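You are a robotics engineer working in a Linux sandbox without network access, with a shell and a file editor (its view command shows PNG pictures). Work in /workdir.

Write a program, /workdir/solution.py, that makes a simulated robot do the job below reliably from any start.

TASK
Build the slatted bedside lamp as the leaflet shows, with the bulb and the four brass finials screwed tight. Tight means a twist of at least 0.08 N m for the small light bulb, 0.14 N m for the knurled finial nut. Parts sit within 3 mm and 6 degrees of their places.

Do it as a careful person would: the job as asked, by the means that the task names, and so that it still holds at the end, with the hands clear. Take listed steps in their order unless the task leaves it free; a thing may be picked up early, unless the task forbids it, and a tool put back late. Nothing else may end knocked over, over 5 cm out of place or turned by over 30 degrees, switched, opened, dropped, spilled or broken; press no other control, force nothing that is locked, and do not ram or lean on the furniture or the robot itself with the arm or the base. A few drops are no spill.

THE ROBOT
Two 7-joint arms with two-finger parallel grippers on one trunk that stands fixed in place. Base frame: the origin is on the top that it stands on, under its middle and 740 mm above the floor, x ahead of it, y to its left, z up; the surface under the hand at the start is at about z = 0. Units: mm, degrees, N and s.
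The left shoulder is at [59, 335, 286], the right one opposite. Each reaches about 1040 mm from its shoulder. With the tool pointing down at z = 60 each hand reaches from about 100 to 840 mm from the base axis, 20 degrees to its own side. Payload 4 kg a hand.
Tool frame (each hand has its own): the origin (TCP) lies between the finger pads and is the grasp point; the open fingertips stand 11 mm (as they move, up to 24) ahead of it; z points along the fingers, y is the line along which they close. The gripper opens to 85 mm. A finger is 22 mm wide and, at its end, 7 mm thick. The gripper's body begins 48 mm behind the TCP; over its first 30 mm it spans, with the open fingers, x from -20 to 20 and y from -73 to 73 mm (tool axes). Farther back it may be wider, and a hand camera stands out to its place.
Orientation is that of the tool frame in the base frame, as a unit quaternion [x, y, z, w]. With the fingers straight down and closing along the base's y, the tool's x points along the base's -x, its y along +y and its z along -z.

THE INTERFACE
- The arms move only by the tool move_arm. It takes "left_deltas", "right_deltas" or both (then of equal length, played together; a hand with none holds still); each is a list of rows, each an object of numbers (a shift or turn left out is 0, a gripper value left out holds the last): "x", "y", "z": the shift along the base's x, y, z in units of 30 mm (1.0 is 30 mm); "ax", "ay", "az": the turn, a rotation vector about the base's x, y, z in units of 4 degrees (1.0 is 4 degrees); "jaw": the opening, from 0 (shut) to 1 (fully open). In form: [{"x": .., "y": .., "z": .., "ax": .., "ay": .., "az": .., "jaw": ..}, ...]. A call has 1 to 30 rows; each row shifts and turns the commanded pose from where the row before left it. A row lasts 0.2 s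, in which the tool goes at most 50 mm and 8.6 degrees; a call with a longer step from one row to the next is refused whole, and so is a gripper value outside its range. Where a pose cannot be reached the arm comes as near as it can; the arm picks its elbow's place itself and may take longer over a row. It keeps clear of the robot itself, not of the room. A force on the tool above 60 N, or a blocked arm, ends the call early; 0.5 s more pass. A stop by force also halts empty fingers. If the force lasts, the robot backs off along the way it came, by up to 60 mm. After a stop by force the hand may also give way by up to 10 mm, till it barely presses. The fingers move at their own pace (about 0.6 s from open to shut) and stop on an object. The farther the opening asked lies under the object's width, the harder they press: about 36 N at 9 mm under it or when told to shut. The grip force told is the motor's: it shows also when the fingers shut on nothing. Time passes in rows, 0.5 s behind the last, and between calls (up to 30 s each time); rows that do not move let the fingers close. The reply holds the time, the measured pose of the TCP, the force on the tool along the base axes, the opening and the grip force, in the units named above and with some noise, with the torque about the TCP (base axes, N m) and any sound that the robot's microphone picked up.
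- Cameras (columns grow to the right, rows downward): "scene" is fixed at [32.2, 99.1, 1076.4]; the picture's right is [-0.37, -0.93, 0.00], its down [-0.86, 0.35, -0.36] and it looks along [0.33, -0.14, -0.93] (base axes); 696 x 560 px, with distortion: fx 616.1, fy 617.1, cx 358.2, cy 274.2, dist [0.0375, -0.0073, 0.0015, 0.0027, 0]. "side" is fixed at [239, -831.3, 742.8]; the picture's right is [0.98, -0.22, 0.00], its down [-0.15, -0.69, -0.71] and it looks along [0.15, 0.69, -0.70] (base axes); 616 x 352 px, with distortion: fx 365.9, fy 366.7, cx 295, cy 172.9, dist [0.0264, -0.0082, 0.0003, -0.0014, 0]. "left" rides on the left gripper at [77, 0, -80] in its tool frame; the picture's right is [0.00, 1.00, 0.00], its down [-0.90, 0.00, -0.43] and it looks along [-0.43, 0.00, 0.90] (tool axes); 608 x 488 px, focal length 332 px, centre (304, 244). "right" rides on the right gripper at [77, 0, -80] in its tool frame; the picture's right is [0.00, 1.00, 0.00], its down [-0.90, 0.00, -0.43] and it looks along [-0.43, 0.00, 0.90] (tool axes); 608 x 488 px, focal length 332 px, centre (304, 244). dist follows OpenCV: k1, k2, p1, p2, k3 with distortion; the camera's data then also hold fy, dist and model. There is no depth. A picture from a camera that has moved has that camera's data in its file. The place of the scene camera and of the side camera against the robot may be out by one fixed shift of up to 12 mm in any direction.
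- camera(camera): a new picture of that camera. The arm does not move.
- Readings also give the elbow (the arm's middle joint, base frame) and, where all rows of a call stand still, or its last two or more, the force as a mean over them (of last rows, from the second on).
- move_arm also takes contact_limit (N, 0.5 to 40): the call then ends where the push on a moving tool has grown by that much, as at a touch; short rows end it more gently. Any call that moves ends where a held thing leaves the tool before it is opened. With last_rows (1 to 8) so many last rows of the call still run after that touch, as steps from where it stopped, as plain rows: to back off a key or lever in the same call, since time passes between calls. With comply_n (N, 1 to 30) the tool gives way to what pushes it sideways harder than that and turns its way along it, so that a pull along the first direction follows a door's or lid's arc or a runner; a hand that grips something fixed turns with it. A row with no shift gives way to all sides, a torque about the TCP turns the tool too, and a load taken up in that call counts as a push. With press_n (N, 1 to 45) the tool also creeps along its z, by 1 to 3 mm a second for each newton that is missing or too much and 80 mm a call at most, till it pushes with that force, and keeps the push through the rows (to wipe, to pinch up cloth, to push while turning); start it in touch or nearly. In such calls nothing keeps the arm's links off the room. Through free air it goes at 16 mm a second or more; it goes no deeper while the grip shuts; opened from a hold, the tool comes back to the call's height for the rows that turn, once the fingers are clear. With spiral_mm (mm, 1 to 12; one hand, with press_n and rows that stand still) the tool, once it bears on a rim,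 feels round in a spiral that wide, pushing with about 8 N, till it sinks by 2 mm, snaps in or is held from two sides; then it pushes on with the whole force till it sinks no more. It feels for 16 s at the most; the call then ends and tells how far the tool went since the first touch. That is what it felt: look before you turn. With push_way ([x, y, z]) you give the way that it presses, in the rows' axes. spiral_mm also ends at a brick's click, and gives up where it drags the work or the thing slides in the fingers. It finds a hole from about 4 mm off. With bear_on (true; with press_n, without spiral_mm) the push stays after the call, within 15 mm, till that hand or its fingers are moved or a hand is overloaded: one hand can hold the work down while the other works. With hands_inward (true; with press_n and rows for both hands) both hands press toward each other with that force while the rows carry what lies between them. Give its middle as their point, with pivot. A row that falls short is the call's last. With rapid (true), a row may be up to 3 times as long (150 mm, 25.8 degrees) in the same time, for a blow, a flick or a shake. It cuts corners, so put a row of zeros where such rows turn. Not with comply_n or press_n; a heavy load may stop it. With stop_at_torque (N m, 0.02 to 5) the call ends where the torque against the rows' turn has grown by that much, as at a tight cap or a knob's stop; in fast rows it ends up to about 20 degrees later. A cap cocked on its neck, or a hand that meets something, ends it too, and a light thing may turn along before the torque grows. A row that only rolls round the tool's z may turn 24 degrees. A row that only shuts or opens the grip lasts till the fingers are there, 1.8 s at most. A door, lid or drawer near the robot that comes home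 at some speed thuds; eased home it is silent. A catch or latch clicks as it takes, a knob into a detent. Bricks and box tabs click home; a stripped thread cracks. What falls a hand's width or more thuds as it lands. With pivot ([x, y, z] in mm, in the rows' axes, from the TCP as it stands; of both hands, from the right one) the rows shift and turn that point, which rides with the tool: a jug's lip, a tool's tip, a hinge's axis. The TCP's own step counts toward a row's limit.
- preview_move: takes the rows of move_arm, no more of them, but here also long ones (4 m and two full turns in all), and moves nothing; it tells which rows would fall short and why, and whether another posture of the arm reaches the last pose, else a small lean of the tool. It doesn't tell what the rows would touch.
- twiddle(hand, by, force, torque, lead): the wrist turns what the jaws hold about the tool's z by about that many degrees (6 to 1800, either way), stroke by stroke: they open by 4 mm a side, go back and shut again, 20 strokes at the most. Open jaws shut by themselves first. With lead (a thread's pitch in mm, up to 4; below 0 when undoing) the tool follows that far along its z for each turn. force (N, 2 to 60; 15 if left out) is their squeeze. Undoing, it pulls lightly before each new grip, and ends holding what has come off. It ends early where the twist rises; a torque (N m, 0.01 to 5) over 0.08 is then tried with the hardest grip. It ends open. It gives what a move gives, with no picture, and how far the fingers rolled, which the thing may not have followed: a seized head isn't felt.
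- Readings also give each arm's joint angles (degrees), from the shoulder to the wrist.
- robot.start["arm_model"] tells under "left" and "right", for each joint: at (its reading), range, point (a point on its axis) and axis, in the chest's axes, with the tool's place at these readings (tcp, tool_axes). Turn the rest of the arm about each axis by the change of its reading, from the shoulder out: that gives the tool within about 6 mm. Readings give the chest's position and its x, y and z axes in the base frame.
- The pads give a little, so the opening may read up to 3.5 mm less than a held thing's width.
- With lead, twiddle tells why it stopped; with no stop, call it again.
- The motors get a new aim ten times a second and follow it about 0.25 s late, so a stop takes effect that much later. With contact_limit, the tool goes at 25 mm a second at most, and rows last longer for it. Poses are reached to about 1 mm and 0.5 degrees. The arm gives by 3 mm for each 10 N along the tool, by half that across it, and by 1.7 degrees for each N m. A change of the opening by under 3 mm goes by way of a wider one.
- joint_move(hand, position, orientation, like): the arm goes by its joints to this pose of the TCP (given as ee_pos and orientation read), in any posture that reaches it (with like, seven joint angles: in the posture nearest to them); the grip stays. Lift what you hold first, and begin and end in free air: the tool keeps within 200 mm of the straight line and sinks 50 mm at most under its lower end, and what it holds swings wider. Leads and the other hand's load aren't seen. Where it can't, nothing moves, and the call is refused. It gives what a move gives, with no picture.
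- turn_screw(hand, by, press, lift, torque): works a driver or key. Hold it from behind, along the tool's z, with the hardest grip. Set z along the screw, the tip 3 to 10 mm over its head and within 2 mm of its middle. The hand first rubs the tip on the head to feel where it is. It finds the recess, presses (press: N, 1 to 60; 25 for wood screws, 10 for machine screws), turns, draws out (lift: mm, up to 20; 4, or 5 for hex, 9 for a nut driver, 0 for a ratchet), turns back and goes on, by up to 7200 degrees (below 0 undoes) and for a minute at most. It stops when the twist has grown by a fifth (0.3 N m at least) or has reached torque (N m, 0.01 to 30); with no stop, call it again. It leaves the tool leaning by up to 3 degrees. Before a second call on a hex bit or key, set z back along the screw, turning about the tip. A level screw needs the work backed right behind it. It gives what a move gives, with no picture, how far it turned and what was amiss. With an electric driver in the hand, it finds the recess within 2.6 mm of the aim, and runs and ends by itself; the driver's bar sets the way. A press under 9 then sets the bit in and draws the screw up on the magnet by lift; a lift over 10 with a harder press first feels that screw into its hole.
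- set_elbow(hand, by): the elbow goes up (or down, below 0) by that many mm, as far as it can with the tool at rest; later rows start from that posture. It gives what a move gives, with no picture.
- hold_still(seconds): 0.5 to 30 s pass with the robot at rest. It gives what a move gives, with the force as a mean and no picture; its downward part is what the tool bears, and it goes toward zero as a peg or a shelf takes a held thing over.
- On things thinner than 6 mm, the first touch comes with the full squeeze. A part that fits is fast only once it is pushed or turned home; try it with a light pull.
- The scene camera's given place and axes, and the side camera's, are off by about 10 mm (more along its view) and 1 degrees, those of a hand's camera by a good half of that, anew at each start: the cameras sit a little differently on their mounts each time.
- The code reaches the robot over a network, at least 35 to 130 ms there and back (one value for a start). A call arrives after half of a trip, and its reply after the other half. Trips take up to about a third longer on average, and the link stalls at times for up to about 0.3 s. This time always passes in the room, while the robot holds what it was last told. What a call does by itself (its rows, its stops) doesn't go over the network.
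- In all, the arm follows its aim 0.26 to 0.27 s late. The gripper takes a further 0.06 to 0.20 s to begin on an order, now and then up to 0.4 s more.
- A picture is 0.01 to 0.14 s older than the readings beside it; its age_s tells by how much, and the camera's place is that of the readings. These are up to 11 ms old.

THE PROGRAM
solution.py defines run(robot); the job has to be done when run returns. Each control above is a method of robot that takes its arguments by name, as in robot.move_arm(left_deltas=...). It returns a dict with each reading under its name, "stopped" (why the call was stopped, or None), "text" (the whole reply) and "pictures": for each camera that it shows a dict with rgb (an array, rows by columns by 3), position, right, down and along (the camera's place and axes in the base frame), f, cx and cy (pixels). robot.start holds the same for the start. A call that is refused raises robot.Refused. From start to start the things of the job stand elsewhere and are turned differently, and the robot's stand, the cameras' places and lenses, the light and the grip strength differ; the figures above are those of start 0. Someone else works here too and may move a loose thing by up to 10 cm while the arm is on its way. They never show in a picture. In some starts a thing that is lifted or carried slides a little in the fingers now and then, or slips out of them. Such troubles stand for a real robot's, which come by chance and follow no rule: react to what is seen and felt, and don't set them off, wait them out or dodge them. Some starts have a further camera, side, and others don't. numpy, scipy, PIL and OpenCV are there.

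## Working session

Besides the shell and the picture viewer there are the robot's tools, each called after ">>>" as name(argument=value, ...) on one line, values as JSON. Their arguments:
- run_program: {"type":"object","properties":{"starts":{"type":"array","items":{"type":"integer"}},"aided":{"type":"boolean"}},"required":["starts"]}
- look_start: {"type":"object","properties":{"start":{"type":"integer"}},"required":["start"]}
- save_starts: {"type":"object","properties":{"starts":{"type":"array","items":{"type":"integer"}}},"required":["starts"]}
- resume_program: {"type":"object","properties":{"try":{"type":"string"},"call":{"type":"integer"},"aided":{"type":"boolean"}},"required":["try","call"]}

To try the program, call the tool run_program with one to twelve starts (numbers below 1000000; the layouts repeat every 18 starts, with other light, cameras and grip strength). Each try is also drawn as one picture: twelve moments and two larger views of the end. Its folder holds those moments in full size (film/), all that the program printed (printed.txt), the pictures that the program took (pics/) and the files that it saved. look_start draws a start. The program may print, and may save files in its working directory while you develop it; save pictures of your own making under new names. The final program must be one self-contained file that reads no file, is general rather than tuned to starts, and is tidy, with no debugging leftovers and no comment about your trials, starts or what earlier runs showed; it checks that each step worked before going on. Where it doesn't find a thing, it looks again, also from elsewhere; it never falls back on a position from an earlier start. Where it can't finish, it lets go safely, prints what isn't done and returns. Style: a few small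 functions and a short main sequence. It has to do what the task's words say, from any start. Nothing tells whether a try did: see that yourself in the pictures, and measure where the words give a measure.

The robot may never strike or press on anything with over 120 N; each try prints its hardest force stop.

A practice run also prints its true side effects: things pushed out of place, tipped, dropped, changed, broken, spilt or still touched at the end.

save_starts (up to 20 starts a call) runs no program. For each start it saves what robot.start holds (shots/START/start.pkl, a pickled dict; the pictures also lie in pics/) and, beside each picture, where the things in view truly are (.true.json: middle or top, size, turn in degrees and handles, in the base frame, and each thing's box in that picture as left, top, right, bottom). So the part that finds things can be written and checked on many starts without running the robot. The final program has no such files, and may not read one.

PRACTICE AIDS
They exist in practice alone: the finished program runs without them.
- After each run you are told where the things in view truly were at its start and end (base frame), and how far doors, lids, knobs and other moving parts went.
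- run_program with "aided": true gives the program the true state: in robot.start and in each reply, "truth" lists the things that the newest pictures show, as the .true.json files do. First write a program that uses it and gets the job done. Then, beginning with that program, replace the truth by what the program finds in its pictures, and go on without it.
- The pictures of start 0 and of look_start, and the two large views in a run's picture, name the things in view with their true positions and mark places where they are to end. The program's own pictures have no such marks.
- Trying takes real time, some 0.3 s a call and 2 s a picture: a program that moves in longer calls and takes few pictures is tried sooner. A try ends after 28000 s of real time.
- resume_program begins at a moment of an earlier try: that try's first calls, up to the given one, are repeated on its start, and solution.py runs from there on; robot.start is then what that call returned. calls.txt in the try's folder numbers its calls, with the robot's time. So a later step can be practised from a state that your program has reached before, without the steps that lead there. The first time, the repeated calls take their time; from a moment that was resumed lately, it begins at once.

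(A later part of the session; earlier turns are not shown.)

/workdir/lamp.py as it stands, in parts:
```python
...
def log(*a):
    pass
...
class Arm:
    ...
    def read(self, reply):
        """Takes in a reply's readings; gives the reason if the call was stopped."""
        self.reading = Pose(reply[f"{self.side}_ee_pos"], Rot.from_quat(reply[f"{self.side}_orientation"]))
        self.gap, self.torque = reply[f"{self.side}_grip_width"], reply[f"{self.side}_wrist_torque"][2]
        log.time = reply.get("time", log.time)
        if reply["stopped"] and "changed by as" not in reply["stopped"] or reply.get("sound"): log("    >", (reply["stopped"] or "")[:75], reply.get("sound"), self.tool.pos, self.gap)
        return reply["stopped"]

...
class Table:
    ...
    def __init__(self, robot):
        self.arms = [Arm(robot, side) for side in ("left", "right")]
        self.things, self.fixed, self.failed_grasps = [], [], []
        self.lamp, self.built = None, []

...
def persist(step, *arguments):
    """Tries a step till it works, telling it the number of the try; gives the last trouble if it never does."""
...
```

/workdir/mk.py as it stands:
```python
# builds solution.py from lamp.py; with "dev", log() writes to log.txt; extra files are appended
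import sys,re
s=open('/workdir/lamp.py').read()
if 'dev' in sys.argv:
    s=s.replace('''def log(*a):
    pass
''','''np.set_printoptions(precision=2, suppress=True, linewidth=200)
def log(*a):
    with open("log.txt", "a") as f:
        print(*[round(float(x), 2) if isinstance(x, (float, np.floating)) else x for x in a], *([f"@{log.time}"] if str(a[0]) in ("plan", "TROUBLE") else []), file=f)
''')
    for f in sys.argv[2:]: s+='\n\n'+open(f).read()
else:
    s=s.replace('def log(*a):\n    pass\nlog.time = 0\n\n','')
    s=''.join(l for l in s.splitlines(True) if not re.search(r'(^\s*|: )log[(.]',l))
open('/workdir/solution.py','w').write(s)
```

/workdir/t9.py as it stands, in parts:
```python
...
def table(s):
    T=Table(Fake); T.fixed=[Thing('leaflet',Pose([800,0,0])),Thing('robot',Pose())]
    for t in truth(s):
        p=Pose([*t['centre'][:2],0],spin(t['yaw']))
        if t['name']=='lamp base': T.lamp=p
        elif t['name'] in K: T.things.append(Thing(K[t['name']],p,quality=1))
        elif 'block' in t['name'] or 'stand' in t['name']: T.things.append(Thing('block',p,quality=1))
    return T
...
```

```bash
cd /workdir && sed -n 1001,1330p solution.py
```

```text
            return spot
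    raise Trouble("there is no free spot on the table")


def set_aside(table, arm, takers):
    """Puts the held part down where one of the takers can pick it."""
    part, spot = arm.part, free_spot(table, arm, takers)
    table.other(arm).park()
    carry(table, arm, spot.at(50) * arm.held.inv())
    arm.follow_slide(arm.look())
    arm.move(spot.at(25) * arm.held.inv(), 5, contact_limit=3)
    arm.lower(-6)
    doubtful = part.doubtful or part.lying or not part.level
    table.things.append(Thing(part.kind, (arm.tool * arm.held).flat, part.posture, doubtful))
    arm.release()
    arm.move(hover(arm.tool), 20)


def hand_over(table, giver):
    """Rights a slat that lay on its side: the other hand takes it by its narrow sides and puts it down."""
    taker, slat = table.other(giver), Thing(giver.part.kind, UPRIGHT)
    meeting = Pose([max(400, table.lamp.pos[0] + 60), 120, 340]) * twist(-45 * giver.sign * ROLL) * twist(180 * YAW)
    carry(table, giver, meeting * giver.held.inv())
    giver.follow_slide(giver.look())
    upright = twist(8 * Z - 90 * giver.sign * ROLL) * twist(-10.75 * Z)
    hold = slat.grasp(-55)
    taker.grip(slat.opening)
    taker.travel(giver.tool * giver.held * upright * hold * twist(-120 * Z))
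    taker.move(giver.tool * giver.held * upright * hold * twist(-40 * Z))
    if taker.ease(giver.tool * giver.held * upright * hold, 8):
        raise Trouble("the other hand did not get round the slat")
    taker.clamp(slat)
    taker.held = taker.tool.inv() * giver.tool * giver.held * upright
    giver.release()
    giver.move(giver.tool * twist(-120 * Z))
    set_aside(table, taker, table.arms)


def drags(table, slat):
    """The ways to draw a slat away from the lamp under the shut fingertips, as (cost, slat, arm, tool, shift)."""
    room, body = Clearance(table.solids(slat)), np.linspace(*slat.pose([[-75, 0, 0], [75, 0, 0]]))
    top, away = slat.pose([0, 0, slat.shape[0][:, 2].max()]), bearing(slat.middle - table.lamp.pos)
    shift = max((Pose(spin(away + turn).apply([70, 0, 0])) for turn in range(-60, 61, 20)),
                key=lambda shift: room(shift(body)))
    leans = [(0, 0), (0, 6), (0, 12), (20, -11), (35, -11), (-40, 11), (-55, 11)]  # pitch, and shift off the middle
    for arm, yaw, (pitch, off) in itertools.product(table.arms, range(0, 360, 15), leans):
        tool = Pose(top, down(slat.pose.yaw + yaw, pitch)) * twist(off * X - 24 * Z)
        free = min(margin(room, 0, pose) for pose in (tool, shift * tool))
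        if free > 0 and all(arm.reaches(pose) for pose in (tool, hover(tool), hover(shift * tool))):
            yield abs(pitch) / 20 + abs(off) / 5 - min(free, 10), slat, arm, tool, shift


def drag_clear(table, things):
    """Presses lightly on a slat that the hand cannot get round and slides it into the open."""
    ways = [way for thing in things if thing.kind in SLATS for way in drags(table, thing)]
    if not ways:
        raise Trouble("no suitable part is in sight and in reach")
    _, slat, arm, tool, shift = min(ways, key=lambda way: way[0])
    table.other(arm).park()
    arm.grip(0)
    arm.travel(hover(tool))
    if not any(arm.move(tool.at(tool.pos[2] + z), step, contact_limit=3) for z, step in ((8, 5), (-8, 2))):
        raise Trouble("the fingertips missed the slat")
    arm.play([np.r_[shift.pos, 0, 0, 0] / 20] * 20, press_n=4, push_way=[0, 0, -1])
    arm.move(hover(arm.tool), 20)
    slat.pose, slat.doubtful = shift * slat.pose, True


def make_room(table):
    """Moves away the parts that the growing lamp would put out of the hand's reach."""
    later = Clearance(solids_of(table.fixed) + table.lamp_solids(PARTS))
    for thing in [t for t in table.things if t.kind in GRIPS and norm(t.pose.pos - table.lamp.pos) < 200]:
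        if not any(grasps(table, thing, later)) and any(grasps(table, thing, Clearance(table.solids(thing)))):
            _, arm, hold, _ = best_grasp(table, [thing])
            if pick(table, arm, thing, hold):
                set_aside(table, arm, table.arms)


def ways_to_place(table, arm, part):
    """The poses of a part's seat, in the lamp's frame, at which an arm can work; the easiest first."""
    def tool(way):
        pose = table.lamp * way * part.grasp()
        return pose.at(max(LOWEST, pose.pos[2]))
    ways = [part.pose * twist(yaw * YAW) for yaw in range(0, 360, max(part.symmetry, 90))]
    ways = [way for way in ways if arm.reaches(tool(way)) and arm.reaches(table.lamp_view(tool(way).yaw))]
    return sorted(ways, key=lambda way: abs(arm.joints(tool(way))[6]))


def neighbours(table, things):
    """The other parts that may keep the hand from some things, the nearest first."""
    room = Clearance(solids_of(things))
    gaps = {t: room(np.linspace(*t.pose(t.shape[0][[0, -1]])) * [1, 1, 0]) for t in table.things if t.kind in GRIPS}
    return sorted((t for t in gaps if gaps[t] < 70 and t not in things), key=gaps.get)


def fetch(table, part):
    """Gives an arm that holds a loose part so that it can bring it to its seat."""
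    placers = [arm for arm in table.arms if ways_to_place(table, arm, part)]
    for _ in range(10):
        table.confirm()
        things = [thing for thing in table.things if thing.kind == part.kind]
        things.sort(key=lambda thing: (thing.level, thing.quality > 0, norm(thing.pose.pos - table.lamp.pos)))
        plan = best_grasp(table, things + neighbours(table, things), placers)
        if not plan:
            drag_clear(table, things)
            continue
        thing, arm, hold, direct = plan
        if not pick(table, arm, thing, hold):
            continue
        if direct and thing.lying:
            hand_over(table, arm)
        elif direct and thing in things:
            return arm
        else:
            set_aside(table, arm, placers if thing in things else table.arms)
    raise Trouble(f"could not take up a {part.kind}")


# ---------------------------------------------------------------- assembling

LOWEST = 123     # with the TCP any lower over a slat's seat, the hand would meet the sleeve
SHOULDER = 136   # below their threads the rods are thicker
PARTS = [Thing("bulb", Pose([0, 0, 39])), Thing("sleeve", Pose([0, 0, BASE_TOP])),
         *(Thing(SLATS[layer % 2], twist(90 * layer * YAW) * Pose([0, side, BASE_TOP + layer * SLAT_HEIGHT]))
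           for layer in range(5) for side in (-56, 56)),
         *(Thing("nut", Pose(rod).at(BASE_TOP + 5 * SLAT_HEIGHT)) for rod in RODS)]  # in the leaflet's order
WAYS_IN = {"bulb": (56, 47), "sleeve": (36, 30), "nut": (ROD_TOP, 146)}  # the foot's height at the rim and once in
THREADS = {"bulb": (2.8, 0.08, 1.5), "nut": (1, 0.14, 4)}  # the lead, the twist that is tight, a cautious turn


def aim(table, arm, part):
    """Looks at the lamp from beside a part's seat, where nothing can fall on it; gives the seat's pose and the view."""
    for _ in range(3):
        ways = ways_to_place(table, arm, part)
        if not ways:
            raise Trouble("the lamp is out of this arm's reach")
        seat = table.lamp * ways[0]
        side = np.sign(-round(ways[0].inv().pos[1]) or seat.inv()(arm.tool.pos)[1])
        beside = (table.lamp_view(seat.yaw, side * y) for y in (130, 100))
        carry(table, arm, next((tool for tool in beside if table.passable(arm, tool)), table.lamp_view(seat.yaw)))
        view = arm.look()
        if table.measure_lamp(view):
            break
    return table.lamp * ways[0], view


def line_up(table, arm, part, mouth):
    """Brings the held part just above its way in; gives the pose of its seat."""
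    arm.rise()
    goal, view = aim(table, arm, part)
    if arm.follow_slide(view) < 0.57 and part.kind in SLATS:
        raise Trouble("the slat has shifted in the fingers")
    arm.move(arm.tool.at(arm.tool.pos[2] + ROD_TOP + 25 - arm.foot()))
    arm.move(goal.at(ROD_TOP + 20) * arm.held.inv(), 20)
    arm.ease(goal.at(mouth + 3) * arm.held.inv(), 4)
    return goal


def wiggle(arm, attempt):
    """Sweeps the held slat to and fro under a light push, so that the rods find its holes."""
    t = np.linspace(0, 2 * np.pi, 11)[:, None]
    sweep, rock = np.r_[spin(70 * attempt).apply([3.5, 0, 0]), 0, 0, 0], 1.2 * (-1) ** attempt * YAW
    arm.play(np.diff(np.sin(t) * sweep + np.sin(2 * t) * rock, axis=0), press_n=3)


def thread_slat(table, arm, part):
    """Threads a slat onto two rods and tells whether it went down; the upper layers press the lower ones home."""
    goal, seat = line_up(table, arm, part, ROD_TOP), part.pose.pos[2]
    floor = max(seat, LOWEST - arm.tool.pos[2] + arm.foot())
    for attempt in range(10):
        threaded = arm.foot() < SHOULDER - 4 or arm.lower(SHOULDER - 6) < SHOULDER - 4
        if threaded and arm.lower(floor - (4 if floor == seat else 0), 4, 8 + attempt) < floor + 1.5 + attempt / 3:
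            return True
        if arm.foot() > ROD_TOP - 2:
            arm.move(goal.at(arm.foot()) * arm.held.inv())
        wiggle(arm, attempt)
    return False


def insert(table, arm, part):
    """Brings a round part down to where it rests in or on its counterpart; tells whether it got there."""
    mouth, depth = WAYS_IN[part.kind]
    goal = line_up(table, arm, part, mouth)
    if arm.lower(depth - 4) > depth + 2:
        arm.play([STILL] * 3, press_n=7)
    if arm.foot() > depth + 2:
        arm.play([STILL] * 3, press_n=5, spiral_mm=3)
    return abs(arm.foot() - depth) < 3 and norm(((arm.tool * arm.held).pos - goal.pos)[:2]) < 10


def take_hold(arm, part, pose):
    """Grips a part that stands on its thread squarely."""
    if arm.ease(pose * part.grasp(), 8):
        raise Trouble(f"the fingers did not get round the {part.kind}")
    arm.clamp(part)
    arm.held = arm.tool.inv() * pose


def tighten(arm, tight, step):
    """Turns a part on with the hardest grip; tells whether the wrist feels more than the twist that is tight."""
    arm.grip(0)
    felt = before = 0
    for _ in range(12):
        arm.play([-step * YAW], press_n=5)
        felt, before = max(felt, (before + arm.torque) / 2), arm.torque
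        if felt > 1.4 * tight:
            break
    return felt > tight


def screw(arm, part):
    """Turns an inserted part till it has gone down its thread and is tight."""
    (lead, tight, step), rolled, pose = THREADS[part.kind], 0, arm.tool * arm.held
    if arm.tool.tilt > 2:
        arm.release()
        take_hold(arm, part, Pose(pose.pos, spin(pose.yaw)))
    arm.play([STILL] * 3, press_n=5)
    travel, arm.part = min(arm.foot(), WAYS_IN[part.kind][1]) - part.pose.pos[2], None
    for _ in range(6):
        reply = arm.robot.twiddle(hand=arm.side, by=1800, force=15, lead=lead, torque=tight + 0.045)
        stop, rolled = arm.read(reply), rolled + reply["fingers rolled"]
        if arm.gap < part.width - 4.5:
            break
        if stop and rolled / 360 * lead > travel - 2 and tighten(arm, tight, step):
            return
    raise Trouble(f"the {part.kind} does not screw home")


def finish(table, arm, part):
    """Tightens a part that has been put in, lets it go and checks that it is in its place."""
    if part.kind in THREADS:
        screw(arm, part)
    arm.release(part.width + (12 if part.kind in THREADS else 9))
    arm.move(arm.tool.at(CRUISE))
    arm.move(table.lamp_view(arm.tool.yaw))
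    view = arm.look()
    table.measure_lamp(view)
    if not table.seated([view], part):
        raise Trouble(f"the {part.kind} is not to be seen in its place")


def mount(table, part):
    """Fetches a loose part and fixes it in its seat; one that sticks on its way in is let go there."""
    arm = fetch(table, part)
    put_in = thread_slat if part.kind in SLATS else insert
    for _ in range(3):
        if put_in(table, arm, part):
            return finish(table, arm, part)
        arm.move(arm.tool * twist(-4 * Z), 2)
        if arm.rise():
            arm.release()
            break
    raise Trouble(f"the {part.kind} does not go into its place")


def take_over(table, part):
    """Tells whether a part has stayed in its place after some trouble, and tightens it if so."""
    pose = table.seated(table.look_round(table.lamp(part.middle)), part)
    if pose and part.kind in THREADS:
        arm = max(table.arms, key=lambda arm: len(ways_to_place(table, arm, part)))
        table.other(arm).park()
        goal = aim(table, arm, part)[0].at(pose.pos[2])
        arm.grip(part.opening)
        arm.move((goal * part.grasp()).at(CRUISE))
        arm.move(goal * part.grasp() * twist(-60 * Z))
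        take_hold(arm, part, goal)
        finish(table, arm, part)
    return pose is not None


def free_hands(table):
    """Sets down whatever a hand still holds, opens the fingers and lifts them clear."""
    for arm in sorted(table.arms, key=lambda arm: arm.part is not None):
        if arm.part:
            arm.rise()
            set_aside(table, arm, table.arms)
        else:
            arm.grip(arm.gap + 10)
            arm.move(arm.tool * twist(-60 * Z))


def attempt(table, part, number):
    """One go at the next part; it starts with a fresh look at the table unless all has gone well."""
    if number:
        free_hands(table)
    if number or not table.lamp:
        views = table.survey(SURVEY + OUTSKIRTS * (number > 1), 20 * (number % 3) - 10 * (number > 0))
        if number and part.kind in table.lacking() and take_over(table, part):
            return
        table.search(views)
    make_room(table)
    mount(table, part)


def withdraw(table, _):
    """Leaves the hands empty and clear of everything."""
    free_hands(table)
    for arm in table.arms:
        arm.park()


def persist(step, *arguments):
    """Tries a step till it works, telling it the number of the try; gives the last trouble if it never does."""
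    for number in range(7):
        try:
            return step(*arguments, number)
        except Trouble as trouble:
            reason = str(trouble)
    return reason


def run(robot):
    table = Table(robot)
    for part in PARTS:
        reason = persist(attempt, table, part)
        if reason:
            print(f"Stopped, as {reason}. Not mounted:", ", ".join(p.kind for p in PARTS[len(table.built):]))
            break
        table.built.append(part)
    if persist(withdraw, table):
        print("The hands could not be taken clear.")
```

View /workdir/v/ends51.png

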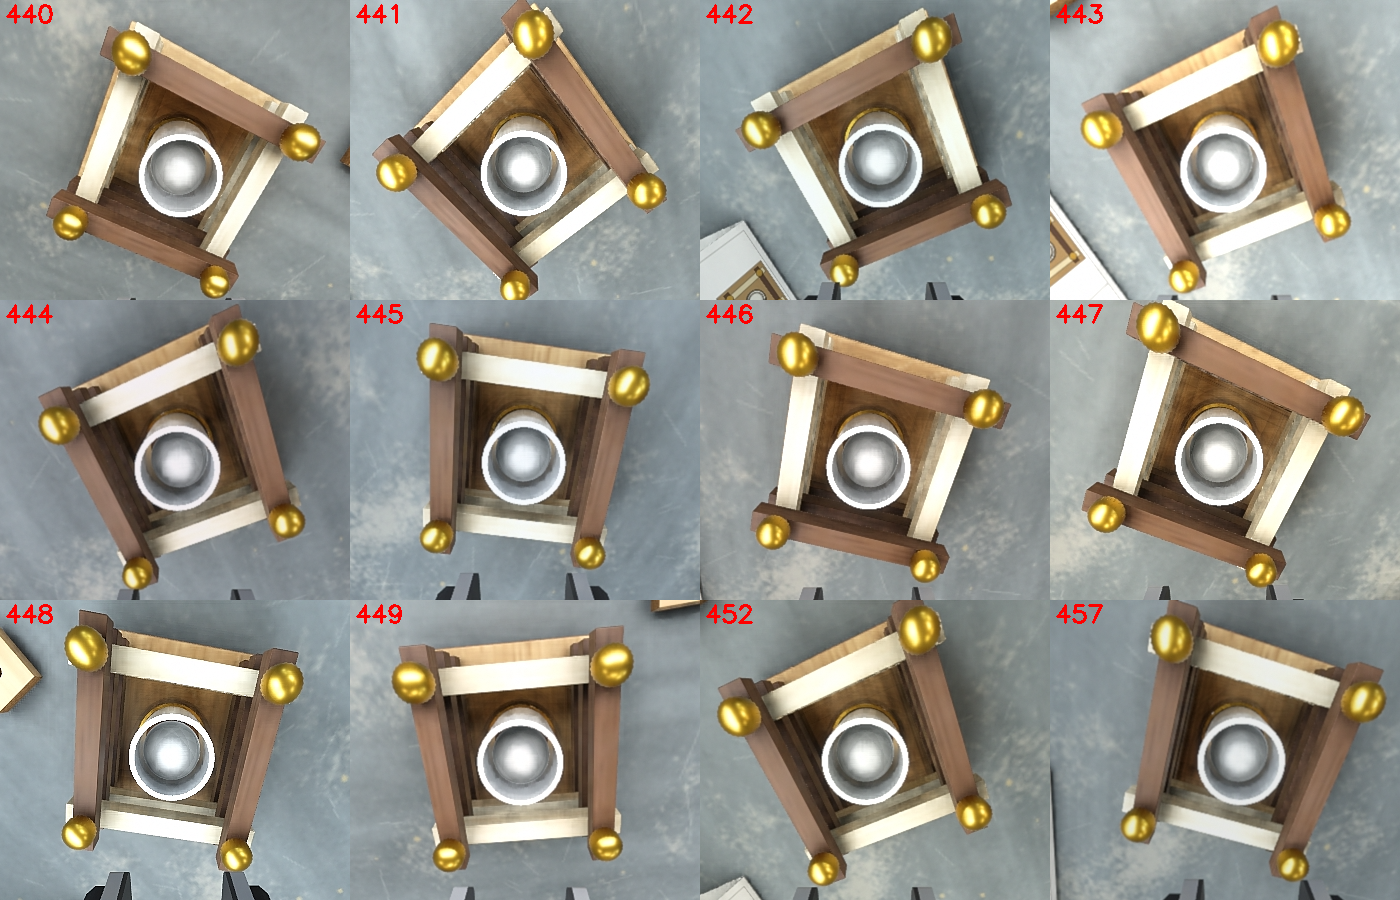

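```bash
cd /workdir && grep -n -B8 -A6 "fell short" runs/051_start457/log.txt | cut -c1-220; ls runs/051_start457; sed -n 1,5p runs/051_start457/calls.txt; awk '{ if ($0 ~ /10[0-9]\.[0-9]/) print }' runs/051_start457/calls.txt | head -12 | cut -c1-250
```

```text
1-mount [ -3.8    4.03 -11.16   0.14  -0.87  -0.34] 108 0.12
2-mount [-8.02  3.65  3.85 -0.75 -0.81 -0.31] 94 0.09
3-grain 1.55 2.69
4-leaflet 85.91 [528. 183.   0.] 0.0
5-survey [338.76 -96.87   0.  ] 86.47 17 []
6-plan bulb [ 148. -269.] left -149 True 29 [ 0.  0. 52.] 0 9.84 @80.0
7:TROUBLE the arm fell short @106.8
8-survey [338.76 -96.87   0.  ] 86.47 17 []
9-plan bulb [ 148. -269.] left -171 False 86 [-1.  0. 53.] 15 28.27 @193.7
10-  seen False [ 0.24 -0.68] 0.0 0.63
11-  seen True [-0.24 -0.33] -0.32 0.72
12-  at [ 0.23  0.84 -0.18]
13-  held 43.0 [ 0.14 -0.02] 0.0 0.73
calls.txt
film
film.png
log.txt
pics
printed.txt
solution.py
1 0.8 s move_arm
2 6.7 s joint_move
3 7.5 s move_arm
4 9.9 s joint_move
5 10.7 s move_arm
50 104.8 s joint_move
51 106.8 s move_arm
52 108.0 s move_arm
53 109.0 s move_arm
54 109.9 s move_arm
568 1100.5 s move_arm
569 1101.4 s move_arm
570 1102.2 s move_arm
571 1104.0 s move_arm
572 1106.6 s move_arm
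573 1107.9 s move_arm
852 2104.7 s move_arm
```

```bash
cd /workdir && diff <(cat lamp.py) solution.py | cut -c1-200; python -m pyflakes solution.py 2>&1 | head; sed -n 360,380p solution.py
```

```text
22,25d21
< def log(*a):
<     pass
< log.time = 0
< 
315d310
<     log("mount", mount, same.sum(), np.median(np.abs(errors(mount, *np.nonzero(same)))))
443d437
<     log("leaflet", *(lambda s, p: (s, p.pos, p.yaw))(*max(found, key=lambda f: f[0])))
458d451
<     log("grain", along, across)
573,574d565
<         log.time = reply.get("time", log.time)
<         if reply["stopped"] and "changed by as" not in reply["stopped"] or reply.get("sound"): log("    >", (reply["stopped"] or "")[:75], reply.get("sound"), self.tool.pos, self.gap)
628d618
<             log("  refused", pose.pos, pose.tilt)
656d645
<             log("  gap", self.gap)
675d663
<         log("  lower", round(z, 1), round(self.foot(), 1))
700d687
<         log("  slide", self.gap, (pose.inv() * found).pos, (pose.inv() * found).rot.as_rotvec(degrees=True)[1], score, self.offset)
754d740
<         log("survey", self.lamp.pos, self.lamp.yaw, len(self.things), self.lacking())
808d793
<         log("  inspect", thing.kind, guess.middle.round(), len(views), thing.lying, thing.middle.round(), round(180 - thing.pose.tilt), score)
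823d807
<             log("  search", kind, *(f"{t.middle.round()}{s:.2f}" for t, s in found))
839d822
<         log("  lamp", pose.pos[:2], round(pose.yaw, 2), round(score, 2))
844d826
<             log("  searched", pose.pos[:2], round(pose.yaw, 2), round(score, 2))
857d838
<         log("  check", len(views), (seat.inv() * pose).pos, score)
924d904
<             log("plan", thing.kind + "L" * thing.lying + "T" * (not thing.level), thing.middle[:2].round(), *(lambda a, h, d: (a.side, round((thing.pose * h).yaw), d, round(cost), h.pos.round(), rou
933d912
<     log("  seen", seen, (before.inv() * pose).pos[:2], wrap(pose.yaw - before.yaw), score)
964d942
<     log("  held", arm.gap, (centred.inv() * pose).pos[:2], wrap(pose.yaw - centred.yaw), score)
979d956
<     log("  at", ((thing.pose * hold).inv() * arm.tool).pos)
1024d1000
<             log("  aside", spot.pos, spot.yaw, room(spot(points)))
1058d1033
<     log("  taken", taker.gap, (hold * taker.held).pos)
1084d1058
<     log("plan", "drag", slat.middle.round(), shift.pos.round(), round(_, 1), arm.side, round(tool.yaw), round(tool.tilt), tool.pos.round())
1090d1063
<     log("  touch", arm.tool.pos - tool.pos)
1092d1064
<     log("  dragged", arm.tool.pos - tool.pos)
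1102d1073
<             log("make room")
1185d1155
<     log("  lined", (goal.inv() * arm.tool * arm.held).pos[:2], (goal.inv() * arm.tool * arm.held).rot.as_rotvec(degrees=True), arm.foot())
1216d1185
<         log("  push", arm.foot())
1219,1220d1187
<         log("  spiral", arm.foot())
<     log("  in", (goal.inv() * arm.tool * arm.held).pos[:2], round(goal.yaw))
1239d1205
<         log("    turn", arm.torque)
1249d1214
<         log("  square", arm.tool.tilt)
1253d1217
<     log("  pressed", arm.foot())
1258d1221
<         log("  twiddle", reply.get("fingers rolled"), round(arm.foot(), 1), arm.gap)
1345d1307
<             log("TROUBLE", trouble)
python3.13: No module named pyflakes
        found, back = [(view, *edges(view, points, normals, reach)) for view, points, normals in lines], pose.inv()

        def misses(v):
            shift = pose * twist(v @ free) * back
            return np.concatenate([((view.project(shift(p)) - edge) * n).sum(1) for view, p, n, edge in found])

        change = least_squares(lambda v: np.r_[misses(v), v / 10], np.zeros(len(free)),
                               loss="cauchy", f_scale=reach / 4, ftol=1e-3).x
        half_mm = np.concatenate([0.5 * view.f / norm(p - view.camera.pos) for view, p, *_ in found])
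        score = (np.abs(misses(change)) < np.maximum(1, half_mm)).sum() / sum(len(line[1]) for line in lines)
        pose = pose * twist(change @ free)
    return pose, score


def patches(view, mask, z, least, most):
    """Poses of the mask's patches whose area on the level z is in a range."""
    mask = cv2.morphologyEx(np.uint8(mask), cv2.MORPH_OPEN, np.ones((3, 3)))
    for contour in cv2.findContours(mask, cv2.RETR_EXTERNAL, cv2.CHAIN_APPROX_SIMPLE)[0]:
        shape = np.float32(view.hit(contour, z)[:, :2])
        if least < cv2.contourArea(cv2.convexHull(shape)) < most:
            middle, _, yaw = cv2.minAreaRect(shape)
```

```bash
cd /workdir && cat > solution.py <<'EOF'
def run(robot):
    s = robot.start
    print(s["text"])
EOF
echo ok
```

```text
ok
```

>>> resume_program(try="051_start457", call=51)

```text
start 457: the program ran to its end; ended at 107 s after 0 calls; force stops 0; side effects: none; picture: runs/052_start457/film.png
truly, at the start (base frame, mm): lamp base middle [339.0, -97.0, 75.0], turned -94.0 degrees; frosted sleeve middle [509.0, -364.0, 52.0], turned 41.0 degrees; walnut slat middle [443.0, 290.0, 11.0], turned 139.0 degrees; walnut slat middle [205.0, 258.0, 11.0], turned -5.0 degrees; maple slat middle [276.0, -403.0, 11.0], turned 0.0 degrees; maple slat middle [282.0, -303.0, 11.0], turned -28.0 degrees; walnut slat middle [473.0, -23.0, 11.0], turned -75.0 degrees; walnut slat middle [350.0, 174.0, 11.0], turned -9.0 degrees; maple slat middle [291.0, -483.0, 11.0], turned 3.0 degrees; maple slat middle [178.0, -119.0, 11.0], turned -53.0 degrees; walnut slat middle [53.0, 86.0, 11.0], turned 2.0 degrees; walnut slat middle [194.0, 41.0, 11.0], turned -7.0 degrees; small light bulb middle [149.0, -269.0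, 39.0], turned -33.0 degrees; knurled finial nut middle [289.0, 369.0, 11.0], turned -19.0 degrees; knurled finial nut middle [396.0, 66.0, 11.0], turned 100.0 degrees; knurled finial nut middle [290.0, 320.0, 11.0], turned 105.0 degrees
truly, at the end (base frame, mm): lamp base middle [339.0, -97.0, 75.0], turned -94.0 degrees; frosted sleeve middle [509.0, -364.0, 52.0], turned 41.0 degrees; walnut slat middle [443.0, 290.0, 11.0], turned 139.0 degrees; walnut slat middle [205.0, 258.0, 11.0], turned -5.0 degrees; maple slat middle [276.0, -403.0, 11.0], turned 0.0 degrees; maple slat middle [282.0, -303.0, 11.0], turned -28.0 degrees; walnut slat middle [473.0, -23.0, 11.0], turned -75.0 degrees; walnut slat middle [350.0, 174.0, 11.0], turned -9.0 degrees; maple slat middle [291.0, -483.0, 11.0], turned 3.0 degrees; maple slat middle [178.0, -119.0, 11.0], turned -53.0 degrees; walnut slat middle [53.0, 86.0, 11.0], turned 2.0 degrees; walnut slat middle [194.0, 41.0, 11.0], turned -7.0 degrees; small light bulb middle [149.0, -269.0, 39.0], turned -33.0 degrees; knurled finial nut middle [289.0, 369.0, 11.0], turned -19.0 degrees; knurled finial nut middle [396.0, 66.0, 11.0], turned 100.0 degrees; knurled finial nut middle [290.0, 320.0, 11.0], turned 105.0 degrees
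time: 106.8
left_ee_pos: [147.9, -269.9, 249.8]
left_orientation: [0.963, 0.268, 0.001, 0.002]
left_ft_force: [0.7, 0.0, 0.5]
left_wrist_torque: [0.0, -0.03, -0.01]
left_grip_width: 63.5
left_finger_force: 0.0
left_joint angles: [81.4, 44.1, -0.5, 51.2, 0.4, 84.6, -112.8]
left_elbow: [108.9, 41.8, 588.1]
left hand out of reach, approached as far as the arm can: row 7 (row 7: the arm would meet the other arm; short by 4.0 mm and 0.0 degrees)
right_ee_pos: [299.8, -620.0, 330.1]
right_orientation: [1.0, -0.002, 0.001, 0.002]
right_ft_force: [0.4, -1.1, 0.2]
right_wrist_torque: [0.02, -0.04, -0.01]
right_grip_width: 85.3
right_finger_force: 0.0
right_joint angles: [-48.6, 9.1, 2.4, 92.3, -0.3, 78.4, 50.8]
right_elbow: [98.4, -382.4, 699.3]
left joints allow a turn about the tool's z of: [0.0, 0.0]
chest position: [0.1, 0.1, 285.8]
chest axes: [[1.0, 0.0, 0.0], [0.0, 1.0, 0.0], [0.0, 0.0, 1.0]]
```

```bash
cd /workdir && python - <<'EOF'
s=open('lamp.py').read()
i=s.index('def persist(')
print(s[i:])
old=s[i:s.index('def run(robot)')]
new='''def persist(step, table, *arguments):
    """Tries a step till it works, telling it the number of the try; gives the last trouble if it never does."""
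    for number in range(7):
        try:
            return step(table, *arguments, number)
        except (Trouble, table.robot.Refused) as trouble:
            log("TROUBLE", trouble)
            reason = str(trouble)
            print(f"A step failed, as {reason}.")
    return reason


'''
s=s.replace(old,new)
old2='''        self.arms = [Arm(robot, side) for side in ("left", "right")]
'''
assert s.count(old2)==1
s=s.replace(old2,'''        self.robot, self.arms = robot, [Arm(robot, side) for side in ("left", "right")]
''')
open('lamp.py','w').write(s)
EOF
cp lamp.py lamp_v10.py; python mk.py && python -c "import solution" && tail -28 solution.py && grep -n "log\b" solution.py; grep -n "open(" solution.py; awk 'length>120' solution.py | wc -l; cp solution.py final_v10.py; md5sum solution.py
```

```text
def persist(step, *arguments):
    """Tries a step till it works, telling it the number of the try; gives the last trouble if it never does."""
    for number in range(7):
        try:
            return step(*arguments, number)
        except Trouble as trouble:
            log("TROUBLE", trouble)
            reason = str(trouble)
    return reason


def run(robot):
    table = Table(robot)
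    for part in PARTS:
        reason = persist(attempt, table, part)
        if reason:
            print(f"Stopped, as {reason}. Not mounted:", ", ".join(p.kind for p in PARTS[len(table.built):]))
            break
        table.built.append(part)
    if persist(withdraw, table):
        print("The hands could not be taken clear.")

def withdraw(table, _):
    """Leaves the hands empty and clear of everything."""
    free_hands(table)
    for arm in table.arms:
        arm.park()


def persist(step, table, *arguments):
    """Tries a step till it works, telling it the number of the try; gives the last trouble if it never does."""
    for number in range(7):
        try:
            return step(table, *arguments, number)
        except (Trouble, table.robot.Refused) as trouble:
            reason = str(trouble)
            print(f"A step failed, as {reason}.")
    return reason


def run(robot):
    table = Table(robot)
    for part in PARTS:
        reason = persist(attempt, table, part)
        if reason:
            print(f"Stopped, as {reason}. Not mounted:", ", ".join(p.kind for p in PARTS[len(table.built):]))
            break
        table.built.append(part)
    if persist(withdraw, table):
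        print("The hands could not be taken clear.")
252:    r, g, b = np.moveaxis(np.log(rgb + 8), 2, 0)
287:            top, *sides = (np.log(sample(view.rgb, view.project(line + k * aside))[0].clip(0) + 10) for k in (0, 1, -1))
0
b36dda1a720aa650c8cd233a746c8372  solution.py
```

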